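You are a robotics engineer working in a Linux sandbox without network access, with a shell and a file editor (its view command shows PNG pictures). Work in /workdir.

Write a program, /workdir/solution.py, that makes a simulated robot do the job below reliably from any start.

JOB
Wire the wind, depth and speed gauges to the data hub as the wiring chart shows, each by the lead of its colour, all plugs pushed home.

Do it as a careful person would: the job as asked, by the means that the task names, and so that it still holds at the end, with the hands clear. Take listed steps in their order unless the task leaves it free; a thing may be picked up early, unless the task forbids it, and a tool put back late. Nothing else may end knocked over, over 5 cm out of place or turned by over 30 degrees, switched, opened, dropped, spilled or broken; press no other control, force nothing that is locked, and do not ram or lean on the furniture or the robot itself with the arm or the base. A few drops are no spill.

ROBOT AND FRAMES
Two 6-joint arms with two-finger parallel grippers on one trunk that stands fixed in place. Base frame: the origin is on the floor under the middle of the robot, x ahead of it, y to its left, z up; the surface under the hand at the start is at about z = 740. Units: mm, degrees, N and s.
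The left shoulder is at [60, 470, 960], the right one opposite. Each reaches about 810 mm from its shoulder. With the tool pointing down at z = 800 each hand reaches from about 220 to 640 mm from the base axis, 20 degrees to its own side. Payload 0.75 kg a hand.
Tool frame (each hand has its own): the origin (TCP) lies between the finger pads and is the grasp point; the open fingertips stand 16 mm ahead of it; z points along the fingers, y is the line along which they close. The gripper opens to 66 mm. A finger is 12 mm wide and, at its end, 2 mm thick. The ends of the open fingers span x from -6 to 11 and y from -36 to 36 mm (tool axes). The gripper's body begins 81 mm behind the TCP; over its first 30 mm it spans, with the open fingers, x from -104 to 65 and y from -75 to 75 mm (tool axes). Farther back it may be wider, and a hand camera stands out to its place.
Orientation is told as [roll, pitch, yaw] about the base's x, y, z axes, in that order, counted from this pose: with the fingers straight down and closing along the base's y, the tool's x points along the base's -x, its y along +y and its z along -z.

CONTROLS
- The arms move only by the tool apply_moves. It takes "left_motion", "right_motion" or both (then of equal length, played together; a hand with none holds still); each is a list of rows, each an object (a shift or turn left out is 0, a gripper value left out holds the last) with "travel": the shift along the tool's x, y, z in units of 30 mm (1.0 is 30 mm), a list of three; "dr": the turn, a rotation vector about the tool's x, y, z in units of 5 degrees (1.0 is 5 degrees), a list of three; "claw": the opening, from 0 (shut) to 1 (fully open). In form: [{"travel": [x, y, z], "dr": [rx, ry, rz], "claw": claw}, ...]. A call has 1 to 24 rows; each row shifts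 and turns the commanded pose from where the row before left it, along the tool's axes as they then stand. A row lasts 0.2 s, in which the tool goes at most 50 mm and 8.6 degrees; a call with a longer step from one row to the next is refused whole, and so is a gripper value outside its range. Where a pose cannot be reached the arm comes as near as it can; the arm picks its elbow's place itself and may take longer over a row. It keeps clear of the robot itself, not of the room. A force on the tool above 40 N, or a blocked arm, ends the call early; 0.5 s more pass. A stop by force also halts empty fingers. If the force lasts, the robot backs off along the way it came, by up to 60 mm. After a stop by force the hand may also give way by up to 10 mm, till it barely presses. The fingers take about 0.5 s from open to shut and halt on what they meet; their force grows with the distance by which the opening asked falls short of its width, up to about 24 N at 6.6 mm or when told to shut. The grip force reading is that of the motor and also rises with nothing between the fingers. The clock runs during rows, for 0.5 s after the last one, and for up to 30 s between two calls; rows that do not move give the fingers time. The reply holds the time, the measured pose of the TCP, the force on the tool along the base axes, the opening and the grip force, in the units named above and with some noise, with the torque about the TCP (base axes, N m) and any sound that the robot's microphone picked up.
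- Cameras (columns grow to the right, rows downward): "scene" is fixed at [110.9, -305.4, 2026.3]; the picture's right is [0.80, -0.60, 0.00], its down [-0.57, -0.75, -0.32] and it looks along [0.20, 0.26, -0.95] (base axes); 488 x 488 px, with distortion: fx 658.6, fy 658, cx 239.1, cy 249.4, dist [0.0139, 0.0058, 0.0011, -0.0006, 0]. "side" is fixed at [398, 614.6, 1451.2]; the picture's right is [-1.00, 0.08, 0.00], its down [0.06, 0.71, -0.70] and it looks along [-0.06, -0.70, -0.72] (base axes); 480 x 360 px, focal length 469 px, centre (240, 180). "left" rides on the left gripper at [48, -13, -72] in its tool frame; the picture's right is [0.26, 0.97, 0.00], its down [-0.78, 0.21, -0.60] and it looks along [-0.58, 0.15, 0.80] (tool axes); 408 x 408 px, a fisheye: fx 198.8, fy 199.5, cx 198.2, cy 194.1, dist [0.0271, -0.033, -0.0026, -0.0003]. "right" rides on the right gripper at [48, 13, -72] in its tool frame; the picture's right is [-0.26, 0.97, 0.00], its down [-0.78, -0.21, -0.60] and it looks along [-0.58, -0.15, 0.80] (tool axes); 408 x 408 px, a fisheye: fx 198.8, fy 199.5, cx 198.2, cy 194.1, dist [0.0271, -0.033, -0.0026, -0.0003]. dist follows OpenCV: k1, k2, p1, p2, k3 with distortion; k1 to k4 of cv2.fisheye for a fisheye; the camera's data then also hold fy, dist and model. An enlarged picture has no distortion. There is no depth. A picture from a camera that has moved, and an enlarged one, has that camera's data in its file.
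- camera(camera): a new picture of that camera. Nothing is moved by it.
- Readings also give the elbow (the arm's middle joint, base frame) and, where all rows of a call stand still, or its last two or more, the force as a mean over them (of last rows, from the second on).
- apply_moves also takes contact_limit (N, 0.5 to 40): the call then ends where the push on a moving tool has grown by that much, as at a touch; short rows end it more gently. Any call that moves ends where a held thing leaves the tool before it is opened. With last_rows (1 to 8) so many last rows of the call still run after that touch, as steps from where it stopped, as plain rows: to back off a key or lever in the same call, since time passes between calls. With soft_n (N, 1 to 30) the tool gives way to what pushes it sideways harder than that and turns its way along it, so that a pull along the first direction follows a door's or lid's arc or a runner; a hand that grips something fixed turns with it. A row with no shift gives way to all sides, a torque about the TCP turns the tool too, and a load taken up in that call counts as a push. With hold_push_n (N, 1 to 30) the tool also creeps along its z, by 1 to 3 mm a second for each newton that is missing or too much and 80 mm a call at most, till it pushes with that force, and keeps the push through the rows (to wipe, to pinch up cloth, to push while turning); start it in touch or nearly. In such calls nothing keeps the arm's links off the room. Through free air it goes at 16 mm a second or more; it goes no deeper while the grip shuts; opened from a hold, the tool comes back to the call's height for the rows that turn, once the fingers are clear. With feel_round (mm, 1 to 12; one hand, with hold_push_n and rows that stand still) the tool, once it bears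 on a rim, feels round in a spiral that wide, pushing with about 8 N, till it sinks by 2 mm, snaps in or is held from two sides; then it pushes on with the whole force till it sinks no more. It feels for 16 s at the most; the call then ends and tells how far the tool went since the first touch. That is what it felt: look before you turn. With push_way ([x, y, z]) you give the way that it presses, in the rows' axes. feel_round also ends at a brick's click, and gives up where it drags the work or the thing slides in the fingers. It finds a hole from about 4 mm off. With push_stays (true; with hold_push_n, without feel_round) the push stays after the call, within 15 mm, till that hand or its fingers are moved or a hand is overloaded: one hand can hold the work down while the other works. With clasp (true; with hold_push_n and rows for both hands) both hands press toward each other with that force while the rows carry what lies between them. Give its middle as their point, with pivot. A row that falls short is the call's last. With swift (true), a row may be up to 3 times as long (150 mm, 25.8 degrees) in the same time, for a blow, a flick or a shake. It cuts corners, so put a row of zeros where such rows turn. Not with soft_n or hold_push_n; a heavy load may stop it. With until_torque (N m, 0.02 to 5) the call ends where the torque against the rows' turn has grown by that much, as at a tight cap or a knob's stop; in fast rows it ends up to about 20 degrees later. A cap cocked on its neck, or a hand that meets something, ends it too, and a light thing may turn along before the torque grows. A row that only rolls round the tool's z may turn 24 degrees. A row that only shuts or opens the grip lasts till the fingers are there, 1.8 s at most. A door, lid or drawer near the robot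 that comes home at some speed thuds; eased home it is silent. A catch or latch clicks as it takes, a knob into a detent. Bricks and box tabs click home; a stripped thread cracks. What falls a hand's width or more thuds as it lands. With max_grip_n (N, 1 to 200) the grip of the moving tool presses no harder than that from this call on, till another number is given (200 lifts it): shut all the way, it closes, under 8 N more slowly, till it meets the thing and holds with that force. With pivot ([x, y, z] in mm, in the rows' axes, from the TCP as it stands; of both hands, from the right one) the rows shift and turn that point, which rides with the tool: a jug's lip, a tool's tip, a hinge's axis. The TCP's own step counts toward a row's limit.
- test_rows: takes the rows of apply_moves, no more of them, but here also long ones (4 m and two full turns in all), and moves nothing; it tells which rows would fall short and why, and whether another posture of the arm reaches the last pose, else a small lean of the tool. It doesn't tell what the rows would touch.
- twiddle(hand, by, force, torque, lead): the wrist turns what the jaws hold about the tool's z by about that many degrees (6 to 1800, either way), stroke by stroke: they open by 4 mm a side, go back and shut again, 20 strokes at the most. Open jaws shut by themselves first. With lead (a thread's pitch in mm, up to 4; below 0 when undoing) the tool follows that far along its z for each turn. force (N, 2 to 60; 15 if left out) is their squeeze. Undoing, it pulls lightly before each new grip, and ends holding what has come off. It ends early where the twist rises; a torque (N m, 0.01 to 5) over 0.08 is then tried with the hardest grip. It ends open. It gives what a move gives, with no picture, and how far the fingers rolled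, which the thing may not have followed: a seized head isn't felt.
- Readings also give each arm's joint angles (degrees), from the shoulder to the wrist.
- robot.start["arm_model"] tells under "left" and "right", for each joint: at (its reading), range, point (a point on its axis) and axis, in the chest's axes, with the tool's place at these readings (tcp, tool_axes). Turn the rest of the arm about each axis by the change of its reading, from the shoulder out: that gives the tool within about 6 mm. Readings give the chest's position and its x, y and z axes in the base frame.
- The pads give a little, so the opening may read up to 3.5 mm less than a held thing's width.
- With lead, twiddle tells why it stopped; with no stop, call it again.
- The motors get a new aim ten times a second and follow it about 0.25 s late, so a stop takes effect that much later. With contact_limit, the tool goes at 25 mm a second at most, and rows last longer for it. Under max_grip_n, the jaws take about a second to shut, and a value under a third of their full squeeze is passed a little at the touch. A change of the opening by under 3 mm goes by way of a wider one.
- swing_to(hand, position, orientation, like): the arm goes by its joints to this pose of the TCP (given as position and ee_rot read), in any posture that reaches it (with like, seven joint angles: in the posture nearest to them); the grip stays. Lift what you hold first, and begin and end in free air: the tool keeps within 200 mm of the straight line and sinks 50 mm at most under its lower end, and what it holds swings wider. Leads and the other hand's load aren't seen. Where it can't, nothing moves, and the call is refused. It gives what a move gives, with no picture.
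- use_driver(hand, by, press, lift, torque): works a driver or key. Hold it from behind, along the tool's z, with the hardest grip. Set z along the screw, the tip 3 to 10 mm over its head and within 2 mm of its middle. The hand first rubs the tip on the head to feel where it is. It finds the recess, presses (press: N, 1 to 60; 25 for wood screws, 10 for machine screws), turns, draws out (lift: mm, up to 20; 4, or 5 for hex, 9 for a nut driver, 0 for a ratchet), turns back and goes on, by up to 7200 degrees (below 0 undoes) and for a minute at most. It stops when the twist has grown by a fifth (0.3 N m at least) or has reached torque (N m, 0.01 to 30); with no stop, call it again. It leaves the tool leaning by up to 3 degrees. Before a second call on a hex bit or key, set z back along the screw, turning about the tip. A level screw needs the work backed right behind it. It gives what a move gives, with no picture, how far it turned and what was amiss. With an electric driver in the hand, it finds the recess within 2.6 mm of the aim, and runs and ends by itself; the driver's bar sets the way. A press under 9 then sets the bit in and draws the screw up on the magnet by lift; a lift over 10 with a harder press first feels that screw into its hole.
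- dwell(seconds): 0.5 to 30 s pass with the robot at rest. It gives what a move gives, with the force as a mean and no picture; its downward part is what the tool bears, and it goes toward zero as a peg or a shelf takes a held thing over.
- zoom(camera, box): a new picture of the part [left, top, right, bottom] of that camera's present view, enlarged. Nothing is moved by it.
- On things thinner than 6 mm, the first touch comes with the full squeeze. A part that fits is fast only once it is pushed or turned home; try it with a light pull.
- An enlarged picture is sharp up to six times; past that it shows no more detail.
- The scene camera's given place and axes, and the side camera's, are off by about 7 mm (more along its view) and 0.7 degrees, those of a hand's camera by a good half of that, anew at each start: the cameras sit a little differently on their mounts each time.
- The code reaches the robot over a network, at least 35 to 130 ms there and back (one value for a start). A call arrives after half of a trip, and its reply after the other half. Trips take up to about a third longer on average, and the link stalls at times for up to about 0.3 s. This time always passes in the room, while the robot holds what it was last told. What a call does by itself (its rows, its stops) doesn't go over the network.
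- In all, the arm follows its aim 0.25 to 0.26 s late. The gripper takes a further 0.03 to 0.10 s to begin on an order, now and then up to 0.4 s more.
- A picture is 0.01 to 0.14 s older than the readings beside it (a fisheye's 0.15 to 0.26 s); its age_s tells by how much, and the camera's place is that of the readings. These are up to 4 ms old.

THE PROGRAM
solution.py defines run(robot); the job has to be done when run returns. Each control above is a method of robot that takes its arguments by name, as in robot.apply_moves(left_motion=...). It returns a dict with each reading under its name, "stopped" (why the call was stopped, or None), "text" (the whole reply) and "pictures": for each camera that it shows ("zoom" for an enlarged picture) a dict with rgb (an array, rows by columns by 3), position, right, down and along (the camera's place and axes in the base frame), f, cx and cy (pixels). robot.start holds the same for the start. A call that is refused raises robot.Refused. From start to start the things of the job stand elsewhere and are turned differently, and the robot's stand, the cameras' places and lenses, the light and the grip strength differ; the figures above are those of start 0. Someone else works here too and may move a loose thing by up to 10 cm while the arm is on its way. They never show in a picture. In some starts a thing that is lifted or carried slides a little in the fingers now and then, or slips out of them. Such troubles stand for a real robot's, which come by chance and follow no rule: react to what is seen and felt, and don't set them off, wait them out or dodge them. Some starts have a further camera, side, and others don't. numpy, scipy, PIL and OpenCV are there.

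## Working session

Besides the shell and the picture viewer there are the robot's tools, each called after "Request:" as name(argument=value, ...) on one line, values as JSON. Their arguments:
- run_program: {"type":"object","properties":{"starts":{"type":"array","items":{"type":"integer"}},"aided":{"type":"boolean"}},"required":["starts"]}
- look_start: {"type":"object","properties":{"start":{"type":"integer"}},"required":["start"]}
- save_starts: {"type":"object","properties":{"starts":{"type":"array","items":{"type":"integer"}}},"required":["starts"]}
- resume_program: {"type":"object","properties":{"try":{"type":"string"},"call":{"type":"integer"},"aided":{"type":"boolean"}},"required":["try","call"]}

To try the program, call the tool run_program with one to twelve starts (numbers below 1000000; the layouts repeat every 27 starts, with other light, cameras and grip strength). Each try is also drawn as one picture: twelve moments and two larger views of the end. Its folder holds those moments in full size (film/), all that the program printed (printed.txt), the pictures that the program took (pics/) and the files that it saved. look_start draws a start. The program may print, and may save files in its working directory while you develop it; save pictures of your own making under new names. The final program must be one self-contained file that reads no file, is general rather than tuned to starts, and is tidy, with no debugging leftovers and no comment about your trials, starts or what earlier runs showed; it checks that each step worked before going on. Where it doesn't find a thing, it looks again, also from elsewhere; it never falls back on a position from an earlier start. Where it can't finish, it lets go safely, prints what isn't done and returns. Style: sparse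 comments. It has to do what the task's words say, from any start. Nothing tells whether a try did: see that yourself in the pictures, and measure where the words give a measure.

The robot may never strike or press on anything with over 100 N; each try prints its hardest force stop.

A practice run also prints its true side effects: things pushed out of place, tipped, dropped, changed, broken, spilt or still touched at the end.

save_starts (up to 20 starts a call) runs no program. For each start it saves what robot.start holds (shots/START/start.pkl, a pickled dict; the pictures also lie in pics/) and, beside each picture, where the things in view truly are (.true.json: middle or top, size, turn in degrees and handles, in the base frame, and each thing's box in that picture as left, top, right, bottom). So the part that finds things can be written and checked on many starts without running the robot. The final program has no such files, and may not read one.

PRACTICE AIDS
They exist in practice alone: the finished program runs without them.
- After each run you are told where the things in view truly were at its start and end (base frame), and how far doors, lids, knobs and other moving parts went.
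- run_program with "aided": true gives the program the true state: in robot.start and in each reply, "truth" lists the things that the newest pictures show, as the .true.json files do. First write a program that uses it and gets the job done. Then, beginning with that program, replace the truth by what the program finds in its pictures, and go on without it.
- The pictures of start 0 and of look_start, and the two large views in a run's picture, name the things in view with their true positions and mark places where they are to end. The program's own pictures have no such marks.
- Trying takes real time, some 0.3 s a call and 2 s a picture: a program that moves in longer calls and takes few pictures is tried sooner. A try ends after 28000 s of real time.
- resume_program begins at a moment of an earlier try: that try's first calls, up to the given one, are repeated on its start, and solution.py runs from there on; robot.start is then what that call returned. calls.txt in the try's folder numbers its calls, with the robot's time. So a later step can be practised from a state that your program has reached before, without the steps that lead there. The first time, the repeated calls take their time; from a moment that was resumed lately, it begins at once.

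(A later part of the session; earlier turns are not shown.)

```bash
cd /workdir && sed -n 1,420p dev/p3_job.py
```

```text
# ---------------------------------------------------------------- grips

def tool_pose(position, heading=0.0, pitch=0.0):
    return pose(position, turn([0, 0, heading]) @ turn([0, -pitch, 0]) @ TOOL_DOWN)


def grip_pose(pitch, heading=0.0):
    """The tool's pose in the frame of a plug that it grips from above."""
    return tool_pose([GRIP_X, 0, 1 - PLUG_HALF], heading, pitch) @ pose(-FINGERTIP)


GRIP_X = -19.0
STAND_OFF = 35.0
WIDEST_GAP = 2.2
MOST_STEPS = 36
PLUG_WIDTHS = (13.0, 18.5)
CABLE_WIDTHS = (0.8, 4.8)
PLUGGING_GRIPS = (grip_pose(25), grip_pose(16))
MOVING_GRIPS = (grip_pose(15), grip_pose(0), grip_pose(25), grip_pose(0, 180), grip_pose(20, 180), grip_pose(-12))
HELD_TWISTS = tuple(product((0, -25, 25, 45), (0, 15, -15), (0,)))
LYING_TWISTS = tuple(product((0, -25, 25, 45), (0, 15, 30), (0, -18, 18)))
HAND_CORNERS = np.array([[x, y, -81] for x in (-104, -20, 65) for y in (-70, 0, 70)] + [[60, 0, -60]], float)
FINGER_ZONE = plane_grid([GRIP_X - 10, -18, 0], [1.5, 0, 0], [0, 1, 0], (15, 37)).reshape(-1, 3)
PIN_ZONE = plane_grid([-8, -6, 0], [1.5, 0, 0], [0, 1.5, 0], (13, 9))
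FREE_WIDTH = (-320.0, 235.0)  # of the counter before the panel, in the panel's frame
LYING = PLUG_HALF - SOCKET_HEIGHT
COUNTER_HALVES = [cube([-110, y, 0], [200, 175, 40]) for y in (135, -175)]
CHART_LOOKOUTS = ((230, 110, 310, 53), (190, 100, 270, 57), (270, 130, 330, 52))
COUNTER_LOOKOUTS = ((300, 165, 360, 31), (280, 210, 390, 30))

# A place to grip a lead: a plug's pose, or a like one on its cable, so far behind the plug.
Handle = namedtuple("Handle", "cost pose behind opening")
# How to move a plug; without a place to put it down, it goes into its socket.
Plan = namedtuple("Plan", "hand handle grip place")


def middle_of(plug):
    return apply(plug, PLUG_MIDDLE)


def distance(first, second):
    return np.linalg.norm(middle_of(first) - middle_of(second))


def loop_depth(span):
    """How far a lead's loop reaches back from two plugs that lie so far apart."""
    return np.sqrt(np.maximum(CABLE_LENGTH ** 2 - 1.7 * span ** 2, 0)) / 2 - SLEEVE_END[0]


def lying_plug(middle, heading, dip=0.0):
    return level_pose(middle, heading) @ pose(rotation=turn(dip * LEFT)) @ pose(-PLUG_MIDDLE)


# ---------------------------------------------------------------- the job

class Job:
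    def __init__(self, robot):
        self.robot = robot
        self.hands = [Hand(robot, side) for side in ("left", "right")]
        self.camera = None  # the fixed camera that shows the panel
        self.camera_shift = np.eye(4)
        self.panel = None
        self.top = None
        self.edge = None  # the counter's front edge, along the panel's x
        self.wiring = {}  # socket: colour
        self.order = []
        self.gaps = {}  # socket: how far the plug in it seems to stand out
        self.snapped = {}  # socket: the widest gap with which its plug still counts as home
        self.loose = {}  # colour: the poses of the plugs on the counter
        self.misses = []  # hands and places where a grip failed
        self.jams = []  # hands and sockets where plugging in failed
        self.rests = {colour: [] for colour in COLOURS}  # where plugs were put down on their way
        self.clearings = 0
        self.held = None  # the pose of the held plug in the tool's frame

    def socket(self, y, roll=0.0):
        return self.panel @ pose([0, y, 0], turn([roll, 0, 0]))

    def local(self, points):
        return apply(inv(self.panel), points)

    def sockets(self, colour):
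        return sorted(y for y, wanted in self.wiring.items() if wanted == colour)

    def open_sockets(self, colour):
        return [y for y in self.sockets(colour) if y not in self.gaps]

    def anchors(self, colour):
        return [self.socket(y) for y in self.sockets(colour) if y in self.gaps]

    def hangs(self, colour):
        """Whether a loose lead shows only one plug; the other may hang over the counter's edge."""
        return len(self.loose[colour]) == 1 and not self.anchors(colour)

    def is_home(self, y):
        return self.gaps.get(y, np.inf) < self.snapped.get(y, -np.inf)

    def park(self, hand, aside=470, height=1020):
        rest = tool_pose([330, aside * hand.sign, height], pitch=(height - 1020) / 5)
        if np.linalg.norm(hand.pose[:3, 3] - rest[:3, 3]) > 40:
            rise = max(TABLE_Z + 160 - hand.pose[2, 3], 0)
            hand.move(pose(rise * (UP + 0.5 * unit(rest[:3, 3] - hand.pose[:3, 3]) * [1, 1, 0])) @ hand.pose, rest)

    # Looking

    def fixed_view(self, points):
        """An enlarged picture of the points from the fixed camera."""
        box = View(self.robot.start["pictures"][self.camera], self.camera_shift).box(points)
        return View(self.robot.zoom(camera=self.camera, box=box)["pictures"]["zoom"], self.camera_shift)

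    def find_panel(self):
        """The panel's pose; its known height sets the fixed camera's right."""
        for rest in ((470, 1020), (200, 1140), (330, 1140)):
            self.clear_view(*rest)
            for self.camera in [name for name in ("scene", "side") if name in self.robot.start["pictures"]]:
                view = self.fixed_view(cube([540, 0, TABLE_Z + 80], [150, 450, 40]))
                rough = spot_panel(view, pose([500, 50, TABLE_Z + SOCKET_HEIGHT]), (140, 240))
                if rough is None:
                    continue
                views = [self.fixed_view(apply(rough, half)) for half in COUNTER_HALVES]
                panel, share = fit_displays(views, rough, rough @ pose([40, -50, 50]), [10, 10, 12, 0.01, 0.01, 3])
                if share > 0.7:
                    self.camera_shift = pose((TABLE_Z + SOCKET_HEIGHT - panel[2, 3]) * UP)
                    return self.camera_shift @ panel
        raise Trouble("the gauges aren't to be seen")

    def hand_view(self, hand, back, aside, height, pitch):
        """A picture from a hand held high, with its camera level."""
        station = self.panel @ tool_pose([-back, aside * hand.sign - 40, height], pitch=pitch)
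        try:
            hand.move(station @ level_pose([0, 0, 0], 90 - heading_of(hand.mount)), opening=8, rest=3)
            return hand.look_down(self.panel)
        finally:
            self.clear_view()

    def read_chart(self):
        for station in CHART_LOOKOUTS:
            for hand in self.hands:
                with suppress(Trouble):
                    return read_wiring(self.hand_view(hand, *station), self.panel)
        return read_wiring(self.fixed_view(apply(self.panel, cube([120, -50, 110], [110, 260, 100]))), self.panel)

    def overviews(self):
        """Ways to get pictures of the counter's two halves, the handiest first."""
        eye = View(self.robot.start["pictures"][self.camera]).eye
        if unit(eye - apply(self.panel, [-120, -50, LYING]))[2] > 0.89:
            yield lambda: [self.fixed_view(apply(self.panel, half)) for half in COUNTER_HALVES]
        for station in COUNTER_LOOKOUTS:
            yield lambda: [self.hand_view(hand, *station) for hand in self.hands]

    def gap(self, views, y):
        """How far the plug in a socket stands out from home; None if there is none."""
        half, colour = int(y < -20), self.wiring[y]
        plug, share = fit_plug(views[half], colour, self.socket(y), [4, 2, 0.1, 0.1, 2, 2], (5, 3, 3))
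        gap, aside, _ = PLUG_MIDDLE - apply(inv(self.socket(y)), middle_of(plug))
        body, _ = views[half].sample(apply(plug, plane_grid([-28, -4, 0], [2, 0, 0], [0, 2, 0], (12, 5))))
        filled = colour_masks(body / self.top.whites[half])[colour].mean()
        return gap if filled + share > (0.7 if y in self.snapped else 1.3) and gap < 8 and abs(aside) < 4 else None

    def loose_plugs(self, colour):
        """The plugs of a colour that lie on the counter, as many as it has open sockets."""
        sights = [(eye, unit(middle_of(anchor) - eye)) for anchor in self.anchors(colour) for eye in self.top.eyes]
        plugs = []
        for score, plug in self.top.plugs(colour):
            seated = any(np.linalg.norm(np.cross(middle_of(plug) - eye, sight)) < 12 for eye, sight in sights)
            among_other_things = not FREE_WIDTH[0] < self.local(middle_of(plug))[1] < FREE_WIDTH[1]
            if not seated and score > (0.62 if among_other_things else 0.45):
                plugs.append(plug)
        return plugs[:len(self.open_sockets(colour))]

    def take_stock(self, views):
        """Finds the plugs in the sockets and on the counter; tells how many are missing."""
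        self.top = TopView(views, self.panel @ pose([-160, -20, LYING]), (175, 345))
        self.edge = self.local(apply(self.top.frame, [self.top.front_edge(), 0, 0]))[0]
        self.gaps = {y: gap for y in self.wiring if (gap := self.gap(views, y)) is not None}
        self.loose = {colour: self.loose_plugs(colour) if self.open_sockets(colour) else [] for colour in COLOURS}
        return len(self.wiring) - len(self.gaps) - sum(map(len, self.loose.values()))

    def survey(self):
        """Takes stock, and again from elsewhere while a plug is missing."""
        looks = []
        for overview in self.overviews():
            with suppress(Trouble):
                views = overview()
                looks.append((self.take_stock(views), views))
                if not looks[-1][0]:
                    break
        else:
            if not looks:
                raise Trouble("the counter isn't to be seen")
            self.take_stock(min(looks, key=lambda look: look[0])[1])
        self.snapped = {y: gap for y, gap in self.snapped.items() if y in self.gaps}

    def hidden_plug(self, colour):
        """A plug that doesn't show is taken to be where its cable ends, and is drawn out by that."""
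        tops = [self.top] + [TopView([view], self.top.frame, self.top.half) for view in self.top.views]
        path = max((top.follow(colour, anchor) for top in tops for anchor in self.anchors(colour)), key=len, default=[])
        if len(path) * CABLE_STEP < 120:
            return []
        plug = path[-1] @ level_pose([0, 0, 0], 180) @ pose(-SLEEVE_END)
        self.misses += [(hand, plug) for hand in self.hands] * 4
        return [plug]

    def prepare(self, hand):
        """Ties a hand's readings to its fingertips and to the panel."""
        y = 95 if hand.sign > 0 else -137
        for back in (220, 245, 195):
            stations = [self.panel @ tool_pose([d - back, y + d, 70]) for d in (-20, 0, 20)]
            hand.move(raised(stations[0], 80), opening=FULL_OPENING)
            if hand.find_fingertips(stations):
                break
        for aside, back in ((0, 87), (-25, 110), (25, 130)):
            hand.move(self.panel @ tool_pose([-back, y + aside, 76], pitch=40), rest=3)
            if hand.find_sockets(self.panel, hand.look()):
                return
        raise Trouble(f"the {hand.side} hand doesn't see the sockets")

    # Planning

    def fits(self, hand, tool, margin=0.0):
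        """Whether a hand can stand and hover there, clear of the panel and above what stands beside it."""
        x, y, z = apply(inv(self.panel) @ tool, HAND_CORNERS).T
        beside = (y < FREE_WIDTH[0]) | (y > FREE_WIDTH[1])
        needed = np.where(x > -15, np.clip(42 + 0.5 * x, 35, 80), np.where(beside, 24, -30))
        return bool(np.all(z > needed)) and hand.near(raised(tool, 55), margin - 10) and hand.ease(tool) > margin

    def ease_at(self, hand, grip, y, roll):
        return hand.ease(self.socket(y, roll) @ pose([3, 0, 0]) @ grip)

    def roll_for(self, hand, grip, y):
        """The least roll about the pin with which a hand reaches a socket with room to push."""
        return max(-hand.sign * np.arange(0, 31, 5), key=lambda roll: min(self.ease_at(hand, grip, y, roll), 7))

    def takers(self, y, leeway):
        """The hands and grips that can plug into a socket, from the handiest to one worse by the leeway."""
        options = []
        for hand, (rank, grip) in product(self.hands, enumerate(PLUGGING_GRIPS)):
            roll = self.roll_for(hand, grip, y)
            if self.ease_at(hand, grip, y, roll) > 4:
                options.append((abs(roll) + 12 * rank + 25 * self.jams.count((hand, y)), hand, grip))
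        if not options:
            raise Trouble("no hand reaches a socket")
        options.sort(key=lambda option: option[0])
        return [(hand, grip) for cost, hand, grip in options if cost <= options[0][0] + leeway]

    def pairs(self, colour):
        """A lead's loose plugs with their sockets, in an order that neither crosses nor drags it."""
        plugs, sockets = self.loose[colour], self.open_sockets(colour)
        if len(plugs) < len(sockets):
            return [(plug, min(sockets, key=lambda y: distance(plug, self.socket(y)))) for plug in plugs]
        left = sum((plug[:3, 1] for plug in plugs), self.panel[:3, 1])

        def rank(pair):
            ways = [(distance(plug, self.socket(pair[1])), plug is pair[0]) for plug in plugs]
            return sum(-way if own else 5 * max(way - CABLE_LENGTH, 0) for way, own in ways)

        return sorted(zip(sorted(plugs, key=lambda plug: middle_of(plug) @ left), sockets), key=rank)

    def clearance(self, colours, points):
        """How far points lie outside the loops that these leads are yet to form."""
        x, y, _ = np.moveaxis(self.local(points), -1, 0)
        least, corner = np.full(np.shape(x), np.inf), 55
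        for colour in filter(self.open_sockets, colours):
            low, high = self.sockets(colour)
            beyond = np.stack([-x - loop_depth(high - low), np.maximum(low - y, y - high)]) + corner
            outside = np.linalg.norm(np.maximum(beyond, 0), axis=0) + np.minimum(beyond.max(0), 0) - corner
            least = np.minimum(least, outside)
        return least

    def in_the_way(self, order):
        """The loose plugs that an earlier lead would cover or push off the counter, the longest way first."""
        tasks = []
        for rank, colour in enumerate(order):
            for plug, y in self.pairs(colour):
                clearance = self.clearance(order[:rank], middle_of(plug))
                if clearance < (250 if self.local(middle_of(plug))[0] < self.edge + 20 else 28):
                    tasks.append((colour, plug, y))
        return sorted(tasks, key=lambda task: -distance(task[1], self.socket(task[2])))

    def best_order(self):
        """The order of the leads: few plugs in the way, and the long ways last."""
        ways = {colour: sum(distance(plug, self.socket(y)) for plug, y in self.pairs(colour)) for colour in self.loose}
        return min(permutations(sorted(ways)), key=lambda order: 250 * len(self.in_the_way(order))
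                   - sum(rank * ways[colour] for rank, colour in enumerate(order)))

    def handle(self, colour, place, behind):
        """Rates a place to grip by the room that the fingers have there."""
        half = CABLE_HALF if behind else PLUG_HALF
        zone, beside = apply(place, FINGER_ZONE), np.abs(FINGER_ZONE[:, 1]) - half
        met = self.top.at(self.top.others(colour), zone) | self.top.at(self.top.masks[colour], zone) & (beside > 7)
        room = np.sort(np.append(beside[met], [10] * 4))[3]
        x, y, _ = self.local(zone).T
        under = any(np.any((x > -60) & (np.abs(y - taken) < 14)) for taken in self.gaps)
        cost = 2 * max(8 - room, 0) + 20 * np.clip(3.5 - room, 0, 5) + 250 * under
        cost += 30 + 0.12 * behind if behind else 0
        return Handle(cost, place, behind, 2 * (half + np.clip(room - 1.5, 3, 6)))

    def handles(self, colour, plug):
        """Where to grip a plug or its cable, the best first."""
        handles = [self.handle(colour, plug, 0.0)]
        for count, point in list(enumerate(self.top.follow(colour, plug), 1))[2:52:2]:
            behind = count * CABLE_STEP + GRIP_X - SLEEVE_END[0]
            handles.append(self.handle(colour, point @ pose([-GRIP_X, 0, 0]), behind))
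        return sorted(handles, key=lambda handle: handle.cost)

    def swept(self, colours):
        """What lies inside these leads' loose loops, as a picture; it would be dragged along."""
        picture = np.zeros(self.top.source.shape, np.uint8)
        for colour in colours:
            points = [point[:3, 3] for plug in self.loose[colour] for point in [plug] + self.top.follow(colour, plug)]
            if points:
                cv2.fillConvexPoly(picture, cv2.convexHull(self.top.cells(np.array(points))[:, ::-1].copy()), 1)
        return picture

    def shove(self, colour, plug, partner, middles):
        """How far a lead's loop would push other plugs toward the counter's edge, with its plug put at these places."""
        end, ends = self.local(middle_of(partner)), self.local(np.vstack([middle_of(plug), middles]))
        bights = (ends[:, 0] + end[0]) / 2 - loop_depth(np.linalg.norm(ends - end, axis=1))
        pushed = np.zeros(len(middles))
        for other in [other for name in COLOURS if name != colour for other in self.loose[name]]:
            x, y, _ = self.local(middle_of(other))
            behind = np.abs(2 * y - ends[1:, 1] - end[1]) < np.abs(ends[1:, 1] - end[1]) + 60
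            pushed += behind * np.maximum(bights[0] - bights[1:] - max(x - self.edge - 70, 0), 0)
        return pushed

    def resting_places(self, colour, plug, handle):
        """Places on the counter where a plug could be put down, as (cost, pose), the best first."""
        taken = cv2.morphologyEx(np.uint8(self.top.masks[colour]), cv2.MORPH_OPEN, np.ones((7, 7))) > 0
        taken &= np.linalg.norm(self.top.grid - middle_of(plug), axis=2) > 22
        room = cv2.distanceTransform(np.uint8(~(taken | self.top.others(colour))), cv2.DIST_L2, 5) * self.top.CELL
        earlier = self.order[:self.order.index(colour)]

        # A plug drawn by its cable trails, and so points back to where it lay.
        x, y, heading = np.mgrid[-280:-69:10, -265:201:15, -90:91:181 if handle.behind else 15].reshape(3, -1)
        middles = apply(self.panel, np.stack([x, y, np.full(len(x), LYING)], 1))
        back = middle_of(plug) - middles
        heading = np.degrees(np.arctan2(back[:, 1], back[:, 0])) if handle.behind else heading + heading_of(self.panel)
        ways = turn(np.outer(heading, UP))[:, :, 0]
        tails = middles - max(handle.behind, 60) * ways
        spines = middles[:, None] + ways[:, None] * np.array([22, 7, -3, -13, -28])[:, None]
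        travel, turning = np.linalg.norm(back, axis=1), np.abs(wrap(heading - heading_of(handle.pose)))

        cost = -np.minimum((self.top.at(room, spines) + [15, 0, 0, 0, 10]).min(1), 35)
        cost += 0.04 * travel + 0.06 * np.abs(heading) + 0.04 * turning
        cost += 1.5 * np.maximum(50 - self.clearance(earlier, middles), 0)
        cost += 40 * self.top.at(self.swept(earlier), spines).max(1)
        cost += 2 * np.maximum(self.edge + 35 - x, 0) + np.maximum(self.edge + 15 - self.local(tails)[:, 0], 0)
        for bight in self.top.follow(colour, plug)[:45][-1:]:
            cost += 25 * (1 - (unit(middles - bight[:3, 3]) * ways).sum(1))
        loose_ends = [other for other in self.loose[colour] if other is not plug]
        for partner in loose_ends:
            crossed = apply(inv(partner), middles)[:, 1] * apply(inv(partner), middle_of(plug))[1] < 0
            cost += 30 * crossed
        for partner in self.anchors(colour) + loose_ends:
            cost += 0.12 * np.maximum(200 - np.linalg.norm(middles - middle_of(partner), axis=1), 0)
            cost += 2 * self.shove(colour, plug, partner, middles)
        for anchor in self.anchors(colour):
            taut = np.linalg.norm(tails - apply(anchor, SLEEVE_END), axis=1) + max(handle.behind, 60) + 30
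            cost += 5 * np.maximum(taut - CABLE_LENGTH, 0)
        for used in self.rests[colour]:
            cost += 40 * (np.linalg.norm(middles - middle_of(used), axis=1) < 45)
        if handle.behind:
            cost += 2 * np.maximum(70 - travel, 0) + 0.5 * np.maximum(turning - 50, 0)
            fingers = self.local(middles - handle.behind * ways)
            cost[(fingers[:, 0] > -60) | (fingers[:, 1] < y.min() - 15) | (fingers[:, 1] > y.max() + 15)] = np.inf
        return [(cost[k], lying_plug(middles[k], heading[k])) for k in cost.argsort()[:2500]]

    def relay(self, colour, plug, handle, givers, takers, urgent, limit):
        """The best hand, grip and place for putting a plug down, if it can be where a taker reaches it."""
        best = (100 + limit, None)
        for cost, place in self.resting_places(colour, plug, handle) if givers else []:
            if cost >= best[0]:
                break
            # A cable that hangs over the edge swings a freed plug round toward the panel.
            swung = lying_plug(middle_of(place), heading_of(place) / 3)
            if not all(any(self.fits(hand, lie @ grip, 6) for hand, grip in takers) for lie in (place, swung)):
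                cost += 150 if urgent else 25
            goal = place @ pose([-handle.behind, 0, 0])
            for hand, grip in givers if cost < best[0] else []:
                if (hand.near(raised(goal @ grip, 65), 0) and self.fits(hand, goal @ grip, 1)
                        and abs(hand.wrist(goal @ grip) - hand.wrist(handle.pose @ grip)) < 170):
                    best = (cost, Plan(hand, handle, grip, goal))
                    break
        return best[1]

    def plan(self, colour, plug, y, aside, limit):
        """How to take a plug toward its socket with a grip that costs no more than the limit."""
        takers = self.takers(y, limit / 3.5 + 4 * len(self.rests[colour]))
        for handle in self.handles(colour, plug):
            failed = [hand for hand, place in self.misses if distance(place, handle.pose) < 40]
            hands = [hand for hand in self.hands if handle.cost + 45 * failed.count(hand) <= limit]
            direct = not aside and not handle.behind
            for hand, grip in takers if direct else []:
                if hand in hands and self.fits(hand, plug @ grip):
                    return Plan(hand, handle, grip, None)
            givers = [(hand, grip) for grip in MOVING_GRIPS for hand in hands if self.fits(hand, handle.pose @ grip)]
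            if plan := self.relay(colour, plug, handle, givers, takers, direct, limit):
                return plan
        return None

    def tasks(self):
        """What could be done next, the best first: plug, socket, whether it only goes aside, dearest grip."""
        for colour, limit in product(filter(self.hangs, self.order), (70, 250)):
            yield colour, *self.pairs(colour)[0], True, limit
        for task in self.in_the_way(self.order) if self.clearings < 5 else []:
            yield *task, True, 70
        for colour in filter(self.open_sockets, self.order):
            self.loose[colour] = self.loose[colour] or self.hidden_plug(colour)
            for limit in (70, 140, 250, 400):
                for plug, y in self.pairs(colour):
                    yield colour, plug, y, False, limit

    # Handling

    def adapted(self, hand, plug, grip):
        """The grip for a plug that may be tipped: it follows the plug as far as the hand has room."""
        pivot = pose([GRIP_X, 0, 0])
        grips = [pivot @ pose(rotation=turn(-share * dip_of(plug) * LEFT)) @ inv(pivot) @ grip for share in (0, 0.5, 1)]
```

```bash
cd /workdir && sed -n 420,710p dev/p3_job.py
```

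```text
        grips = [pivot @ pose(rotation=turn(-share * dip_of(plug) * LEFT)) @ inv(pivot) @ grip for share in (0, 0.5, 1)]
        return next((grip for grip in grips if self.fits(hand, plug @ grip, -4)), grips[-1])

    def locate(self, hand, colour, plug, grip):
        """A lying plug's pose as the hand sees it from close above."""
        near = TopView([hand.look()], pose(middle_of(plug)), (70, 70)).plugs(colour)
        near = [seen for _, seen in near if distance(seen, plug) < 35]
        if not near:
            raise Trouble(f"the {colour} plug isn't where it was")
        plug = near[0]
        for _ in range(3):
            tool = plug @ self.adapted(hand, plug, grip)
            if not self.fits(hand, tool, -4):
                raise Trouble(f"the {colour} plug has moved out of reach")
            hand.move(raised(tool, 32), step=10, rest=2)
            view = hand.zoom(hand.box(apply(plug, cube([-20, 0, 0], [32, 16, 14]))))
            seen, share = fit_askew_plug(view, colour, plug, [4, 4, 3, 3, 3, 8], LYING_TWISTS)
            if share < 0.45:
                raise Trouble(f"the {colour} plug isn't clearly to be seen")
            middle = np.maximum(middle_of(seen), [-np.inf, -np.inf, TABLE_Z + PLUG_HALF - 2])
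            before, plug = plug, lying_plug(middle, heading_of(seen), dip_of(seen) if abs(dip_of(seen)) > 8 else 0)
            if distance(before, plug) < 7 and np.linalg.norm(turn_vector((inv(before) @ plug)[:3, :3])) < 10:
                break
        return plug

    def locate_cable(self, hand, colour, place, grip):
        """A place on a cable as the hand sees it from above, and once more from close above."""
        line = np.outer(np.arange(-10, 11, 2), [1, 0, 0])
        for reach in (36, 15):
            point = place @ pose([GRIP_X, 0, CABLE_HALF - PLUG_HALF])
            near = TopView([hand.look()], pose(point[:3, 3]), (50, 50))
            shown = np.minimum(cv2.GaussianBlur(np.float32(near.masks[colour]), (0, 0), 1.2), 0.85)
            options = list(product(range(-reach, reach + 1), range(-20, 21, 10)))
            scores = [near.at(shown, apply(point @ level_pose([0, aside, 0], bend), line)).mean() - 0.01 * abs(aside)
                      for aside, bend in options]
            aside, bend = options[np.argmax(scores)]
            place = place @ level_pose([GRIP_X, aside, 0], bend) @ pose([-GRIP_X, 0, 0])
            if max(scores) < 0.35 or not self.fits(hand, place @ grip, -4):
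                raise Trouble(f"the {colour} cable isn't where it was")
            hand.move(raised(place @ grip, 25), step=10, rest=2)
        return place

    def close_on(self, hand, place, grip, widths):
        hand.move(raised(place @ grip, 18), step=6)
        hand.move(place @ grip, step=4, way=-UP)
        hand.move(hand.pose)
        hand.grip(0)
        if not widths[0] < hand.width < widths[1]:
            raise Trouble(f"the fingers closed to {hand.width} mm")
        self.held = inv(grip)

    def free_pin(self, hand, colour, plug):
        """Draws a gripped plug back if its pin lies under another lead, which it would hook."""
        covered = self.top.at(self.top.others(colour), apply(plug, PIN_ZONE)).mean() > 0.06
        drawn = pose(3 * UP - 24 * plug[:3, 0]) @ hand.pose
        if covered and self.fits(hand, drawn, -4):
            hand.move(drawn, step=6)

    def pick(self, hand, colour, handle, grip):
        above = pose([0, 15 * hand.sign, 140]) @ handle.pose @ grip
        hand.move(above, raised(handle.pose @ grip, 55), opening=APPROACH_OPENING, rest=2)
        if handle.behind:
            place, widths = raised(self.locate_cable(hand, colour, handle.pose, grip), -4), CABLE_WIDTHS
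        else:
            place, widths = self.locate(hand, colour, handle.pose, grip), PLUG_WIDTHS
            grip = self.adapted(hand, place, grip)
        if handle.opening < APPROACH_OPENING:
            hand.grip(handle.opening)
        self.close_on(hand, place, grip, widths)
        if not handle.behind:
            self.free_pin(hand, colour, handle.pose)
        back = np.clip(self.local(hand.pose[:3, 3])[0] + 65, 0, 20)
        hand.move(pose(30 * UP - back * self.panel[:3, 0]) @ hand.pose, step=8, rest=2)

    def carry(self, hand, goal):
        """Takes the held plug over the other leads to a pose."""
        ends = [hand.pose @ self.held, goal]
        height = TABLE_Z + SOCKET_HEIGHT + 30
        stations = [raised(end, max(height - end[2, 3], 0)) for end in ends] + [goal]
        hand.move(*[station @ inv(self.held) for station in stations], step=15, rest=2)

    def let_go(self, hand):
        hand.move(hand.pose)
        hand.grip(APPROACH_OPENING)
        away = np.cross(np.cross(hand.pose[:3, 1], UP), hand.pose[:3, 1])
        self.held = None
        hand.move(pose(55 * away) @ hand.pose, step=10)

    def hoist(self, hand, goal):
        """Lifts a lead by the held plug till its other end dangles over the counter, well to the side of the goal."""
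        tops = [self.panel @ tool_pose([-70, y, 380], pitch=55) for y in range(-260, 171, 20)]
        top = max(tops, key=lambda top: (min(hand.ease(top), 5), distance(top, goal)))
        hand.move(raised(hand.pose, 50), top, step=15, rest=5)

    def put_down(self, hand, colour, place):
        if self.hangs(colour):
            self.hoist(hand, place)
        self.carry(hand, raised(place, 12))
        hand.move(raised(place, 1.5) @ inv(self.held), step=4, way=-UP)
        self.let_go(hand)

    def pin_tip(self, hand, socket):
        """Where the held plug's pin ends, in the socket's frame."""
        return apply(inv(socket) @ hand.pose @ self.held, [PIN_LENGTH, 0, 0])

    def aim(self, socket, depth, aside=(0, 0)):
        """The tool's pose that brings the pin's end to a depth in the socket."""
        return socket @ pose([depth - PIN_LENGTH, *aside]) @ inv(self.held)

    def sight(self, hand, y):
        """Measures the held plug in pictures that also show its socket, and returns them."""
        plug = hand.pose @ self.held
        points = np.vstack([apply(plug, cube([-20, 0, 0], [22, 11, 11])),
                            apply(self.socket(y), cube([0, 0, 0], [0, 13, 13]))])
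        views = [hand.look(), hand.zoom(hand.box(points))]
        plug, share = fit_askew_plug(views[1], self.wiring[y], plug, [4, 1.5, 3, 2, 8, 2], HELD_TWISTS)
        if share < 0.45:
            raise Trouble(f"the {self.wiring[y]} plug isn't in the fingers as it should be")
        self.held = inv(hand.pose) @ plug
        return views

    def seek_ring(self, hand, y, socket):
        """Shifts the plug about before the panel until the socket's ring shows between the fingers."""
        shift = hand.shift
        for up, aside in product((0, 8, -8), (0, 12, -12)):
            hand.shift = shift + self.panel[:3, :3] @ [0, aside, up]
            hand.move(self.aim(socket, -STAND_OFF), step=6, rest=2)
            if hand.sight_ring(self.panel, self.sight(hand, y), y):
                return
        raise Trouble("the socket isn't clearly to be seen")

    def line_up(self, hand, y, socket):
        """Holds the plug straight before its socket, with the ring in sight."""
        for _ in range(4):
            if not hand.sight_ring(self.panel, self.sight(hand, y), y):
                self.seek_ring(hand, y, socket)
            if np.linalg.norm(turn_vector((inv(hand.pose) @ self.aim(socket, 0))[:3, :3])) < 5:
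                return
            hand.move(self.aim(socket, -STAND_OFF), step=6, rest=2)
        raise Trouble("the plug doesn't come straight before its socket")

    def enter(self, hand, socket, aside):
        """Nudges the pin into the socket's mouth."""
        for _ in range(3):
            hand.move(self.aim(socket, -3, aside), step=1.5)
            if np.linalg.norm(self.pin_tip(hand, socket)[1:] - aside) < 1.4:
                break
            hand.move(self.aim(socket, -12, aside), step=3)
            hand.move(self.aim(socket, -7, aside), step=1.5)
        for _ in range(3):
            hand.move(self.aim(socket, 4.5, aside), step=1.0, way=socket[:3, 0])
            tip = self.pin_tip(hand, socket)
            if tip[0] > 2.2 or np.linalg.norm(tip[1:] - aside) > 2.2:
                break
        return tip[0] > 2.2

    def push_home(self, hand, socket):
        """Pushes harder and harder; tells whether the plug snapped in."""
        for force in (4, 9, 13, 17, 22, 27):
            tip = self.pin_tip(hand, socket)
            if hand.heard_snap or np.linalg.norm(tip[1:]) > 4:
                break
            goal = self.aim(socket, max(tip[0], PIN_LENGTH), tip[1:] / 2)
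            hand.move(goal, step=1.0, rest=3, way=socket[:3, 0], force=force)
        hand.move(hand.pose, rest=2)
        return hand.heard_snap

    def plug_in(self, hand, y, grip):
        socket = self.socket(y, self.roll_for(hand, grip, y))
        self.carry(hand, socket @ pose([-STAND_OFF - PIN_LENGTH, 0, 0]))
        for aside in np.array([(0, 0), (0, 0), (0, -1.3), (0, 1.3), (1.3, 0), (-1.3, 0)]):
            self.line_up(hand, y, socket)
            socket = self.socket(y, self.roll_for(hand, inv(self.held), y))
            hand.move(self.aim(socket, -10), step=4, rest=2)
            hand.sight_panel(self.panel, self.sight(hand, y), (3, 2, 1, 1))
            if self.enter(hand, socket, aside) and self.push_home(hand, socket):
                return self.let_go(hand)
            hand.move(self.aim(socket, -10), self.aim(socket, -STAND_OFF), step=3, rest=2)
        raise Trouble(f"the {self.wiring[y]} plug doesn't go home")

    def push_again(self, hand, y, grip):
        """Grips a plug that seems to stand proud of its socket and pushes it home."""
        socket = self.socket(y, self.roll_for(hand, grip, y))
        plug = socket @ pose([-self.gaps[y], 0, 0])
        stations = raised(pose([-50, 0, 0]) @ plug @ grip, 100), raised(pose([-20, 0, 0]) @ plug @ grip, 35)
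        hand.move(*stations, opening=APPROACH_OPENING, rest=3)
        hand.sight_panel(self.panel, [hand.look()], (5, 3, 2, 1, 1), [4, 4, 4, 1, 1, 1])
        self.close_on(hand, plug, grip, PLUG_WIDTHS)
        hand.sight_panel(self.panel, self.sight(hand, y), (2, 1, 1))
        if not self.push_home(hand, socket):
            hand.sight_panel(self.panel, self.sight(hand, y), (2, 1, 1))
            if y not in self.snapped or self.pin_tip(hand, socket)[0] < PIN_LENGTH - WIDEST_GAP:
                raise Trouble(f"the {self.wiring[y]} plug doesn't go home")
            self.snapped[y] = self.gaps[y] + 1
        self.let_go(hand)

    def recover(self, hand):
        """Puts down what the hand may hold, and takes the hand up."""
        if self.held is not None and hand.width > 1 and not hand.heard_snap:
            plug = inv(self.panel) @ hand.pose @ self.held
            back = self.panel @ pose([min(-80 - plug[0, 3], 0), 0, 0])
            place = back @ level_pose([*plug[:2, 3], LYING + 2], heading_of(plug))
            self.held, held = None, self.held
            hand.move(back @ plug @ inv(held), place @ inv(held), step=6)
        self.let_go(hand)

    def step(self):
        """Does the next thing that can be done."""
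        for y in self.gaps:
            if not self.is_home(y):
                hand, grip = self.takers(y, 0)[0]
                return self.seat(self.push_again, hand, y, grip)
        for colour, plug, y, aside, limit in self.tasks():
            if plan := self.plan(colour, plug, y, aside, limit):
                break
        else:
            raise Trouble("no hand can get at a loose plug")
        hand, handle, grip, place = plan
        self.clearings += aside
        if not self.attempt(hand, lambda: self.pick(hand, colour, handle, grip)):
            self.misses.append((hand, handle.pose))
        elif place is not None:
            self.rests[colour] += [] if aside else [place]
            self.attempt(hand, lambda: self.put_down(hand, colour, place))
        else:
            self.seat(self.plug_in, hand, y, grip)

    def seat(self, action, hand, y, grip):
        """Runs an action that is to get a plug home, and notes how it went."""
        if not self.attempt(hand, lambda: action(hand, y, grip)):
            self.jams.append((hand, y))
        if hand.heard_snap:
            self.snapped.setdefault(y, WIDEST_GAP)

    def attempt(self, hand, action):
        """Runs an action; if it fails, leaves the hand empty and clear."""
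        hand.heard_snap = False
        try:
            action()
            return True
        except (Trouble, self.robot.Refused) as trouble:
            print(f"Setback: {trouble}.")
            hand.tilt, hand.shift = hand.trusted
            try:
                self.recover(hand)
            except Trouble:
                self.held = None
                hand.retreat()
            return False

    def clear_view(self, *rest):
        for hand in self.hands:
            if not any(self.attempt(hand, lambda: self.park(hand, *rest)) for _ in range(3)):
                raise Trouble(f"the {hand.side} arm doesn't get out of the way")

    def work(self):
        self.panel = self.find_panel()
        for hand in self.hands:
            self.clear_view()
            if not any(self.attempt(hand, lambda: self.prepare(hand)) for _ in range(2)):
                raise Trouble(f"the {hand.side} hand doesn't see the sockets")
        self.clear_view()
        self.wiring = self.read_chart()
        self.survey()
        self.order = self.best_order()
        for _ in range(MOST_STEPS):
            if all(map(self.is_home, self.wiring)):
                return
            self.step()
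            self.clear_view()
            self.survey()


def run(robot):
    job = Job(robot)
    try:
        job.work()
    except (Trouble, robot.Refused) as trouble:
        print(f"Gave up: {trouble}.")
        with suppress(Trouble):
            job.clear_view()
    if not job.wiring:
        print("Not done: no lead is plugged in.")
    for y, colour in job.wiring.items():
        if not job.is_home(y):
            print(f"Not done: the {colour} lead isn't home in {'the hub' if y in HUB_SOCKETS else 'its gauge'}.")
```

```bash
cd /workdir && cat dev/p2_arm.py; cat dev/resume2.py dev/resume.py; cat dev/ed.py
```

```text
# ---------------------------------------------------------------- the arms

class Chain:
    """An arm's kinematics, in the frame of its readings."""

    def __init__(self, start, side):
        model = start["arm_model"][side]
        chest = pose(start["chest position"], np.array(start["chest axes"], float).T)
        self.joints = np.flatnonzero(np.linalg.norm(model["axis"], axis=1) > 0.5)
        self.home = np.array(model["at"], float)[self.joints]
        self.limits = np.array(model["range"], float)[self.joints].T
        self.points = apply(chest, model["point"])[self.joints]
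        self.axes = unit(np.array(model["axis"], float)[self.joints] @ chest[:3, :3].T)
        tool = Rotation.from_matrix(np.array(model["tool_axes"], float).T).as_matrix()
        self.tool = chest @ pose(model["tcp"], tool)

    def links(self, angles):
        """The joints' axes and points, and the tool's pose."""
        link, axes, points = np.eye(4), [], []
        for rotation, axis, point in zip(turn(self.axes * (angles - self.home)[:, None]), self.axes, self.points):
            axes.append(link[:3, :3] @ axis)
            points.append(apply(link, point))
            link = link @ pose(point - rotation @ point, rotation)
        return axes, points, link @ self.tool

    def forward(self, angles):
        """The tool's pose, and how it changes with each joint."""
        axes, points, tool = self.links(angles)
        return tool, np.hstack([np.radians(np.cross(axes, tool[:3, 3] - points)), axes]).T

    def solve(self, target, angles):
        """The joint angles for a pose, next to the given ones; None if it is out of reach."""
        for _ in range(25):
            tool, slopes = self.forward(angles)
            miss = np.append(target[:3, 3] - tool[:3, 3], turn_vector(target[:3, :3] @ tool[:3, :3].T))
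            if np.abs(miss).max() < 0.01:
                return angles
            step = np.linalg.solve(slopes.T @ slopes + 1e-3 * np.eye(6), slopes.T @ miss)
            angles = np.clip(angles + step * min(1, 25 / np.abs(step).max()), *self.limits)
        return None

    def stretch(self, target):
        """How far the wrist's middle lies from the shoulder for a pose."""
        return np.linalg.norm(apply(target @ inv(self.tool), self.points[4]) - self.points[1])

    def ease(self, target):
        """By how many degrees a pose keeps clear of joint limits, straight joints and the trunk."""
        angles = self.solve(target, self.home)
        if angles is None:
            return -90.0
        room = np.minimum(angles - self.limits[0], self.limits[1] - angles).min()
        elbow = np.linalg.norm(self.links(angles)[1][2][:2])
        return min(room - 4, angles[2] - 38, angles[4] - 20, (elbow - TRUNK_CLEARANCE) / 3)

    def stations(self, angles, targets):
        """The targets, with stations before each wide turn that take the wrist round the way its joint allows."""
        start = self.forward(angles)[0]
        for end in targets:
            if np.linalg.norm(turn_vector(start[:3, :3].T @ end[:3, :3])) > 135:
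                first, last = self.solve(start, angles), self.solve(end, self.home)
                for share in () if first is None or last is None else (1 / 3, 2 / 3):
                    rotation = self.forward(first + share * (last - first))[0][:3, :3]
                    yield pose((start + share * (end - start))[:3, 3], rotation)
            yield (start := end)


def straight_path(start, targets, step):
    for end in targets:
        shift, rotation = end[:3, 3] - start[:3, 3], turn_vector(start[:3, :3].T @ end[:3, :3])
        count = int(max(np.linalg.norm(shift) / step, np.linalg.norm(rotation) / min(step, 5.0))) + 1
        for share in np.arange(1, count + 1) / count:
            yield pose(start[:3, 3] + share * shift, start[:3, :3] @ turn(share * rotation))
        start = end


def row_for(change):
    return {"travel": (change[:3, 3] / 30).tolist(), "dr": (turn_vector(change[:3, :3]) / 5).tolist()}


class Hand:
    """An arm with its gripper and camera, steered in the world frame."""

    def __init__(self, robot, side):
        self.robot, self.side = robot, side
        self.sign = 1 if side == "left" else -1
        self.chain = Chain(robot.start, side)
        self.reply = robot.start
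        self.lens = robot.start["pictures"][side]
        self.mount = inv(self.read_pose()) @ View(self.lens).frame
        self.mount_shift = np.zeros(3)
        self.tilt, self.shift = self.trusted = np.eye(3), np.zeros(3)
        self.slack, self.push, self.lag = np.zeros((3, 6))
        self.heard_snap = False

    def read(self, name):
        return self.reply[f"{self.side}_{name}"]

    def read_pose(self):
        return pose(self.read("position"), euler(self.read("ee_rot")) @ TOOL_DOWN)

    def to_world(self, reading):
        return pose(reading[:3, 3] + self.shift, self.tilt @ reading[:3, :3])

    def to_reading(self, world):
        return pose(world[:3, 3] - self.shift, self.tilt.T @ world[:3, :3])

    @property
    def pose(self):
        return self.to_world(self.read_pose())

    @property
    def width(self):
        return self.read("gripper_width")

    def ease(self, target):
        return self.chain.ease(self.to_reading(target))

    def wrist(self, target):
        return self.chain.solve(self.to_reading(target), self.chain.home)[-1]

    def near(self, target, margin):
        return self.chain.stretch(self.to_reading(target)) < 590 - margin

    def correct(self, change, views=()):
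        """Takes in that the hand, and the views it has just taken, truly stand changed by this."""
        reading, truly = self.read_pose(), change @ self.pose
        self.tilt, self.shift = truly[:3, :3] @ reading[:3, :3].T, truly[:3, 3] - reading[:3, 3]
        for view in views:
            view.frame = change @ view.frame

    def play(self, rows):
        for first in range(0, len(rows), 24):
            try:
                self.reply = self.robot.apply_moves(**{f"{self.side}_motion": rows[first:first + 24]})
            except self.robot.Refused as refusal:
                raise Trouble(f"a move was refused: {refusal}") from refusal
            self.heard_snap |= "snap" in self.reply["text"]
            if self.reply["stopped"]:
                self.slack, self.push, self.lag = np.zeros((3, 6))
                raise Trouble(f"the {self.side} hand was stopped: {self.reply['stopped']}")

    def angles(self):
        angles = self.chain.solve(self.read_pose(), np.array(self.read("joint angles"))[self.chain.joints])
        if angles is None:
            raise Trouble(f"the {self.side} arm is at the end of its reach")
        return angles

    def move(self, *targets, step=24.0, opening=None, rest=0, way=None, force=0.0):
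        """Takes the TCP along straight lines, adding to each joint what its friction swallows.

        way is a direction in which the hand may meet something, and force a further push in it.
        The joints' aims then stay ahead of the hand, and the next free move takes that back.
        """
        angles, slack, before = self.angles(), self.slack, self.push + self.lag
        aim = self.chain.forward(angles + slack + before)[0]
        push, lag = np.zeros((2, 6))
        if way is not None:
            slopes = self.chain.forward(angles)[1]
            push = force * way @ slopes[:3] / JOINT_STIFFNESS
            lag = self.lag - np.linalg.solve(slopes, np.append(way * (way @ slopes[:3] @ self.lag), np.zeros(3)))
        stations = self.chain.stations(angles, map(self.to_reading, targets))
        places = list(straight_path(self.read_pose(), stations, step))
        rows = []
        for count, place in enumerate(places, 1):
            wanted = self.chain.solve(place, angles)
            if wanted is None:
                raise Trouble(f"the way is out of the {self.side} arm's reach")
            moving = np.abs(wanted - angles) > JOINT_GRAIN
            slack = np.where(moving, np.sign(wanted - angles) * JOINT_PLAY, slack)
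            angles = np.where(moving, wanted, angles)
            lead = before + (push + lag - before) * count / len(places)
            for goal in straight_path(aim, [self.chain.forward(angles + slack + lead)[0]], 45.0):
                rows.append(row_for(inv(aim) @ goal))
                aim = goal
        if opening is not None:
            rows[0]["claw"] = opening / FULL_OPENING
        self.slack, self.push, self.lag = slack, push, lag
        self.play(rows + [{"travel": [0, 0, 0]}] * rest)
        if way is not None:
            self.lag = lag + angles - self.angles()
        elif np.linalg.norm(self.pose[:3, 3] - targets[-1][:3, 3]) > 35:
            raise Trouble(f"the {self.side} hand fell short")

    def grip(self, opening):
        self.play([{"claw": opening / FULL_OPENING}])

    def retreat(self):
        """Lets go and draws the hand up and toward its shoulder, whatever its posture."""
        self.grip(APPROACH_OPENING)
        now = self.read_pose()
        way = unit(unit(self.chain.points[1] - now[:3, 3]) + 2 * UP)
        self.play([{"travel": (0.5 * way @ now[:3, :3]).tolist()}] * 5)

    def view(self, data):
        reading = View(data).frame @ inv(self.mount)
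        return View(data, self.to_world(reading) @ pose(self.mount_shift) @ inv(reading))

    def look(self):
        return self.view(self.robot.camera(camera=self.side)["pictures"][self.side])

    def zoom(self, box):
        return self.view(self.robot.zoom(camera=self.side, box=box)["pictures"]["zoom"])

    def box(self, points):
        """The part of the camera's picture that holds the points."""
        whole = View(self.lens)
        whole.frame = self.pose @ pose(self.mount_shift) @ self.mount
        return whole.box(points)

    def find_fingertips(self, stations):
        """Finds how the camera sits on the hand, from the open fingertips: dark at every station."""
        across = np.array([0, self.width / 2, 0])
        box = self.box(apply(self.pose, cube(FINGERTIP, [12, 58, 8])))
        brightness = 0
        for station in stations:
            self.move(station, rest=2)
            view = self.zoom(box)
            brightness = np.maximum(brightness, cv2.GaussianBlur(view.rgb.max(2), (0, 0), 1.0))
        view.frame = self.mount
        pixels = np.argwhere(brightness < 0.6 * np.percentile(brightness, 70))[:, ::-1]
        rays = []
        for side in (across, -across):
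            root, end = view.project(FINGERTIP + side + [[0, 0, -22] + 0.25 * side, [0, 0, 0]])
            near = pixels[np.linalg.norm(pixels - end, axis=1) < 1.5 * np.linalg.norm(root - end)]
            if not len(near):
                return False
            rays.append(view.ray(near[(near @ (end - root)).argmax()]))
        depths = np.linalg.lstsq(np.stack([rays[0], -rays[1]], 1), 2 * across, rcond=None)[0]
        seen = view.eye + depths[:, None] * rays
        shift = FINGERTIP - seen.mean(0)
        if np.linalg.norm(shift) > 30 or np.abs(seen[0] - seen[1] - 2 * across).max() > 1.8:
            return False
        self.mount_shift = shift
        return True

    def panorama(self):
        """The camera's picture at three times its size, its half beyond the fingers made sharp tile by tile."""
        view = self.look()
        tile = np.array(view.rgb.shape[1::-1]) // 4
        view.rgb = cv2.resize(np.float32(view.rgb), None, fx=3, fy=3)
        view.focal, view.centre = 3 * view.focal, 3 * view.centre + 1
        for corner in list(np.ndindex(4, 2)) * tile:
            part = self.zoom([*corner.tolist(), *(corner + tile).tolist()])
            pixels = 3 * corner + np.indices(3 * tile).T
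            colours, seen = part.sample(view.eye + 500 * view.ray(pixels))
            at = tuple(pixels[seen].T[::-1])
            lit = view.rgb[at].max(1) > 20
            view.rgb[at] = colours[seen] * (view.rgb[at][lit].sum() / (colours[seen][lit].sum() + 1))
        return view

    def look_down(self, panel):
        """A sharp picture from high up, set right by the displays in it."""
        view = self.panorama()
        rough, eye = spot_panel(view, panel, (70, 70), lean=50), pose(view.eye)
        if rough is None:
            raise Trouble(f"the {self.side} hand doesn't see the gauges")
        skew = Rotation.align_vectors(*(unit(apply(frame, DISPLAYS) - view.eye) for frame in (rough, panel)))[0]
        rough = eye @ pose(rotation=skew.as_matrix()) @ inv(eye) @ panel
        seen, share = fit_displays([view], rough, eye, [6, 6, 6, 2, 2, 2])
        if share < 0.7:
            raise Trouble(f"the {self.side} hand doesn't see the gauges clearly")
        view.frame = panel @ inv(seen) @ view.frame
        return view

    def find_sockets(self, panel, view):
        """Corrects the hand's pose, however far off, by the rings in its view; tells whether it could."""
        seen = match_rings(view, panel)
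        if seen is None:
            return False
        self.correct(panel @ inv(seen), [view])
        shares = self.sight_panel(panel, [view], (3, 2, 1, 1), [8, 8, 8, 3, 3, 3])
        self.trusted = self.tilt, self.shift
        return sum(share > 0.6 for share in shares.values()) >= 3

    def fit_panel(self, guess, views, reaches, spread=SIGHT_SPREAD):
        """The panel's pose in the hand's views, and how well each ring showed."""
        pictures = [(view, paleness(view.rgb)) for view in views]
        seen, marks = fit_shape(guess, pose(self.pose[:3, 3]), spread, pictures, panel_outline, reaches, 15)
        return seen, ring_shares(marks)

    def sight_panel(self, panel, views, reaches, spread=SIGHT_SPREAD):
        """Corrects the hand's pose a little by the panel's edges in its views; tells how well each ring showed."""
        seen, shares = self.fit_panel(panel, views, reaches, spread)
        if max(shares.values()) > 0.3:
            self.correct(panel @ inv(seen), views)
        return shares

    def sight_ring(self, panel, views, y):
        """Corrects the hand's pose by one socket's ring, sought round its place; tells whether it showed."""
        best, needed = None, 0.35
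        for up, aside in product((0, 5, -5), (0, 5, -5, 10, -10)):
            if needed < 0.85:
                seen, shares = self.fit_panel(panel @ pose([0, aside, up]), views, (6, 4, 2, 1, 1))
                if shares[y] > needed:
                    best, needed = seen, shares[y] + 0.15
        if best is not None:
            self.correct(panel @ inv(best), views)
        return best is not None


_ji0 = Job.__init__
def _ji(j, robot):
    _ji0(j, robot); j.snapped[137.5] = WIDEST_GAP
Job.__init__ = _ji
_STATE["cap"] = 560


_AM = {'left': {'at': [50.55, 8.33, 0.0, 80.96, -0.08, 91.47, 50.43], 'range': [[-175.0, 175.0], [-104.0, 70.0], [0.0, 0.0], [2.0, 178.0], [-175.0, 175.0], [-105.0, 126.0], [-175.0, 175.0]], 'point': [[60.0, 470.0, -48.0], [60.0, 470.0, 0.0], [60.0, 470.0, 0.0], [125.1, 390.9, 288.2], [252.1, 236.5, 290.7], [315.7, 159.3, 292.0], [314.9, 160.5, 187.2]], 'axis': [[0.0, 0.0, -1.0], [0.7722, 0.6354, 0.0], [0.0, 0.0, 0.0], [0.7722, 0.6354, 0.0], [-0.6354, 0.7721, -0.0125], [0.7722, 0.6354, 0.0014], [0.0073, -0.0111, 0.9999]], 'slides': [False, False, False, False, False, False, False], 'tcp': [314.3, 161.5, 92.2], 'tool_axes': [[-1.0, 0.0012, 0.0065], [0.0013, 0.9999, 0.0111], [-0.0065, 0.0111, -0.9999]]}, 'right': {'at': [54.56, 28.55, 0.0, 60.14, -0.06, 92.25, 54.41], 'range': [[-175.0, 175.0], [-104.0, 70.0], [0.0, 0.0], [2.0, 178.0], [-175.0, 175.0], [-105.0, 126.0], [-175.0, 175.0]], 'point': [[60.0, -470.0, -48.1], [60.0, -470.0, 0.0], [60.0, -470.0, 0.0], [173.5, -310.6, 235.0], [289.4, -147.6, 239.6], [347.4, -66.2, 241.9], [346.5, -67.7, 137.1]], 'axis': [[0.0, 0.0, 1.0], [-0.8147, 0.5798, 0.0], [0.0, 0.0, 0.0], [-0.8147, 0.5798, 0.0], [0.5797, 0.8145, 0.0228], [-0.8147, 0.5798, -0.001], [-0.0087, -0.0141, -0.9999]], 'slides': [False, False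, False, False, False, False, False], 'tcp': [345.7, -69.0, 42.2], 'tool_axes': [[-1.0, -0.0017, 0.008], [-0.0018, 0.9999, -0.0141], [-0.0079, -0.0141, -0.9999]]}}
_CAMS = ['scene', 'right', 'left', 'side']
_run1 = run
def run(robot):
    class R:
        Refused = robot.Refused
        def __getattr__(s, n): return getattr(robot, n)
    r = R()
    start = dict(robot.dwell(seconds=0.5))
    start['pictures'] = {n: robot.camera(camera=n)['pictures'][n] for n in _CAMS}
    start['arm_model'] = robot.start.get('arm_model', _AM)
    print('arm model given', 'arm_model' in robot.start)
    r.start = start
    _run1(r)
def sub(path, a, b, n=1):
    s=open(path).read(); assert s.count(a)>=1,(path,a)
    if n==1: assert s.count(a)==1,(path,a,s.count(a))
    open(path,'w').write(s.replace(a,b))
def between(path, a, b, new):
    s=open(path).read(); i=s.index(a); j=s.index(b,i); open(path,'w').write(s[:i]+new+s[j:])
P1,P2,P3='/workdir/dev/p1_core.py','/workdir/dev/p2_arm.py','/workdir/dev/p3_job.py'
```

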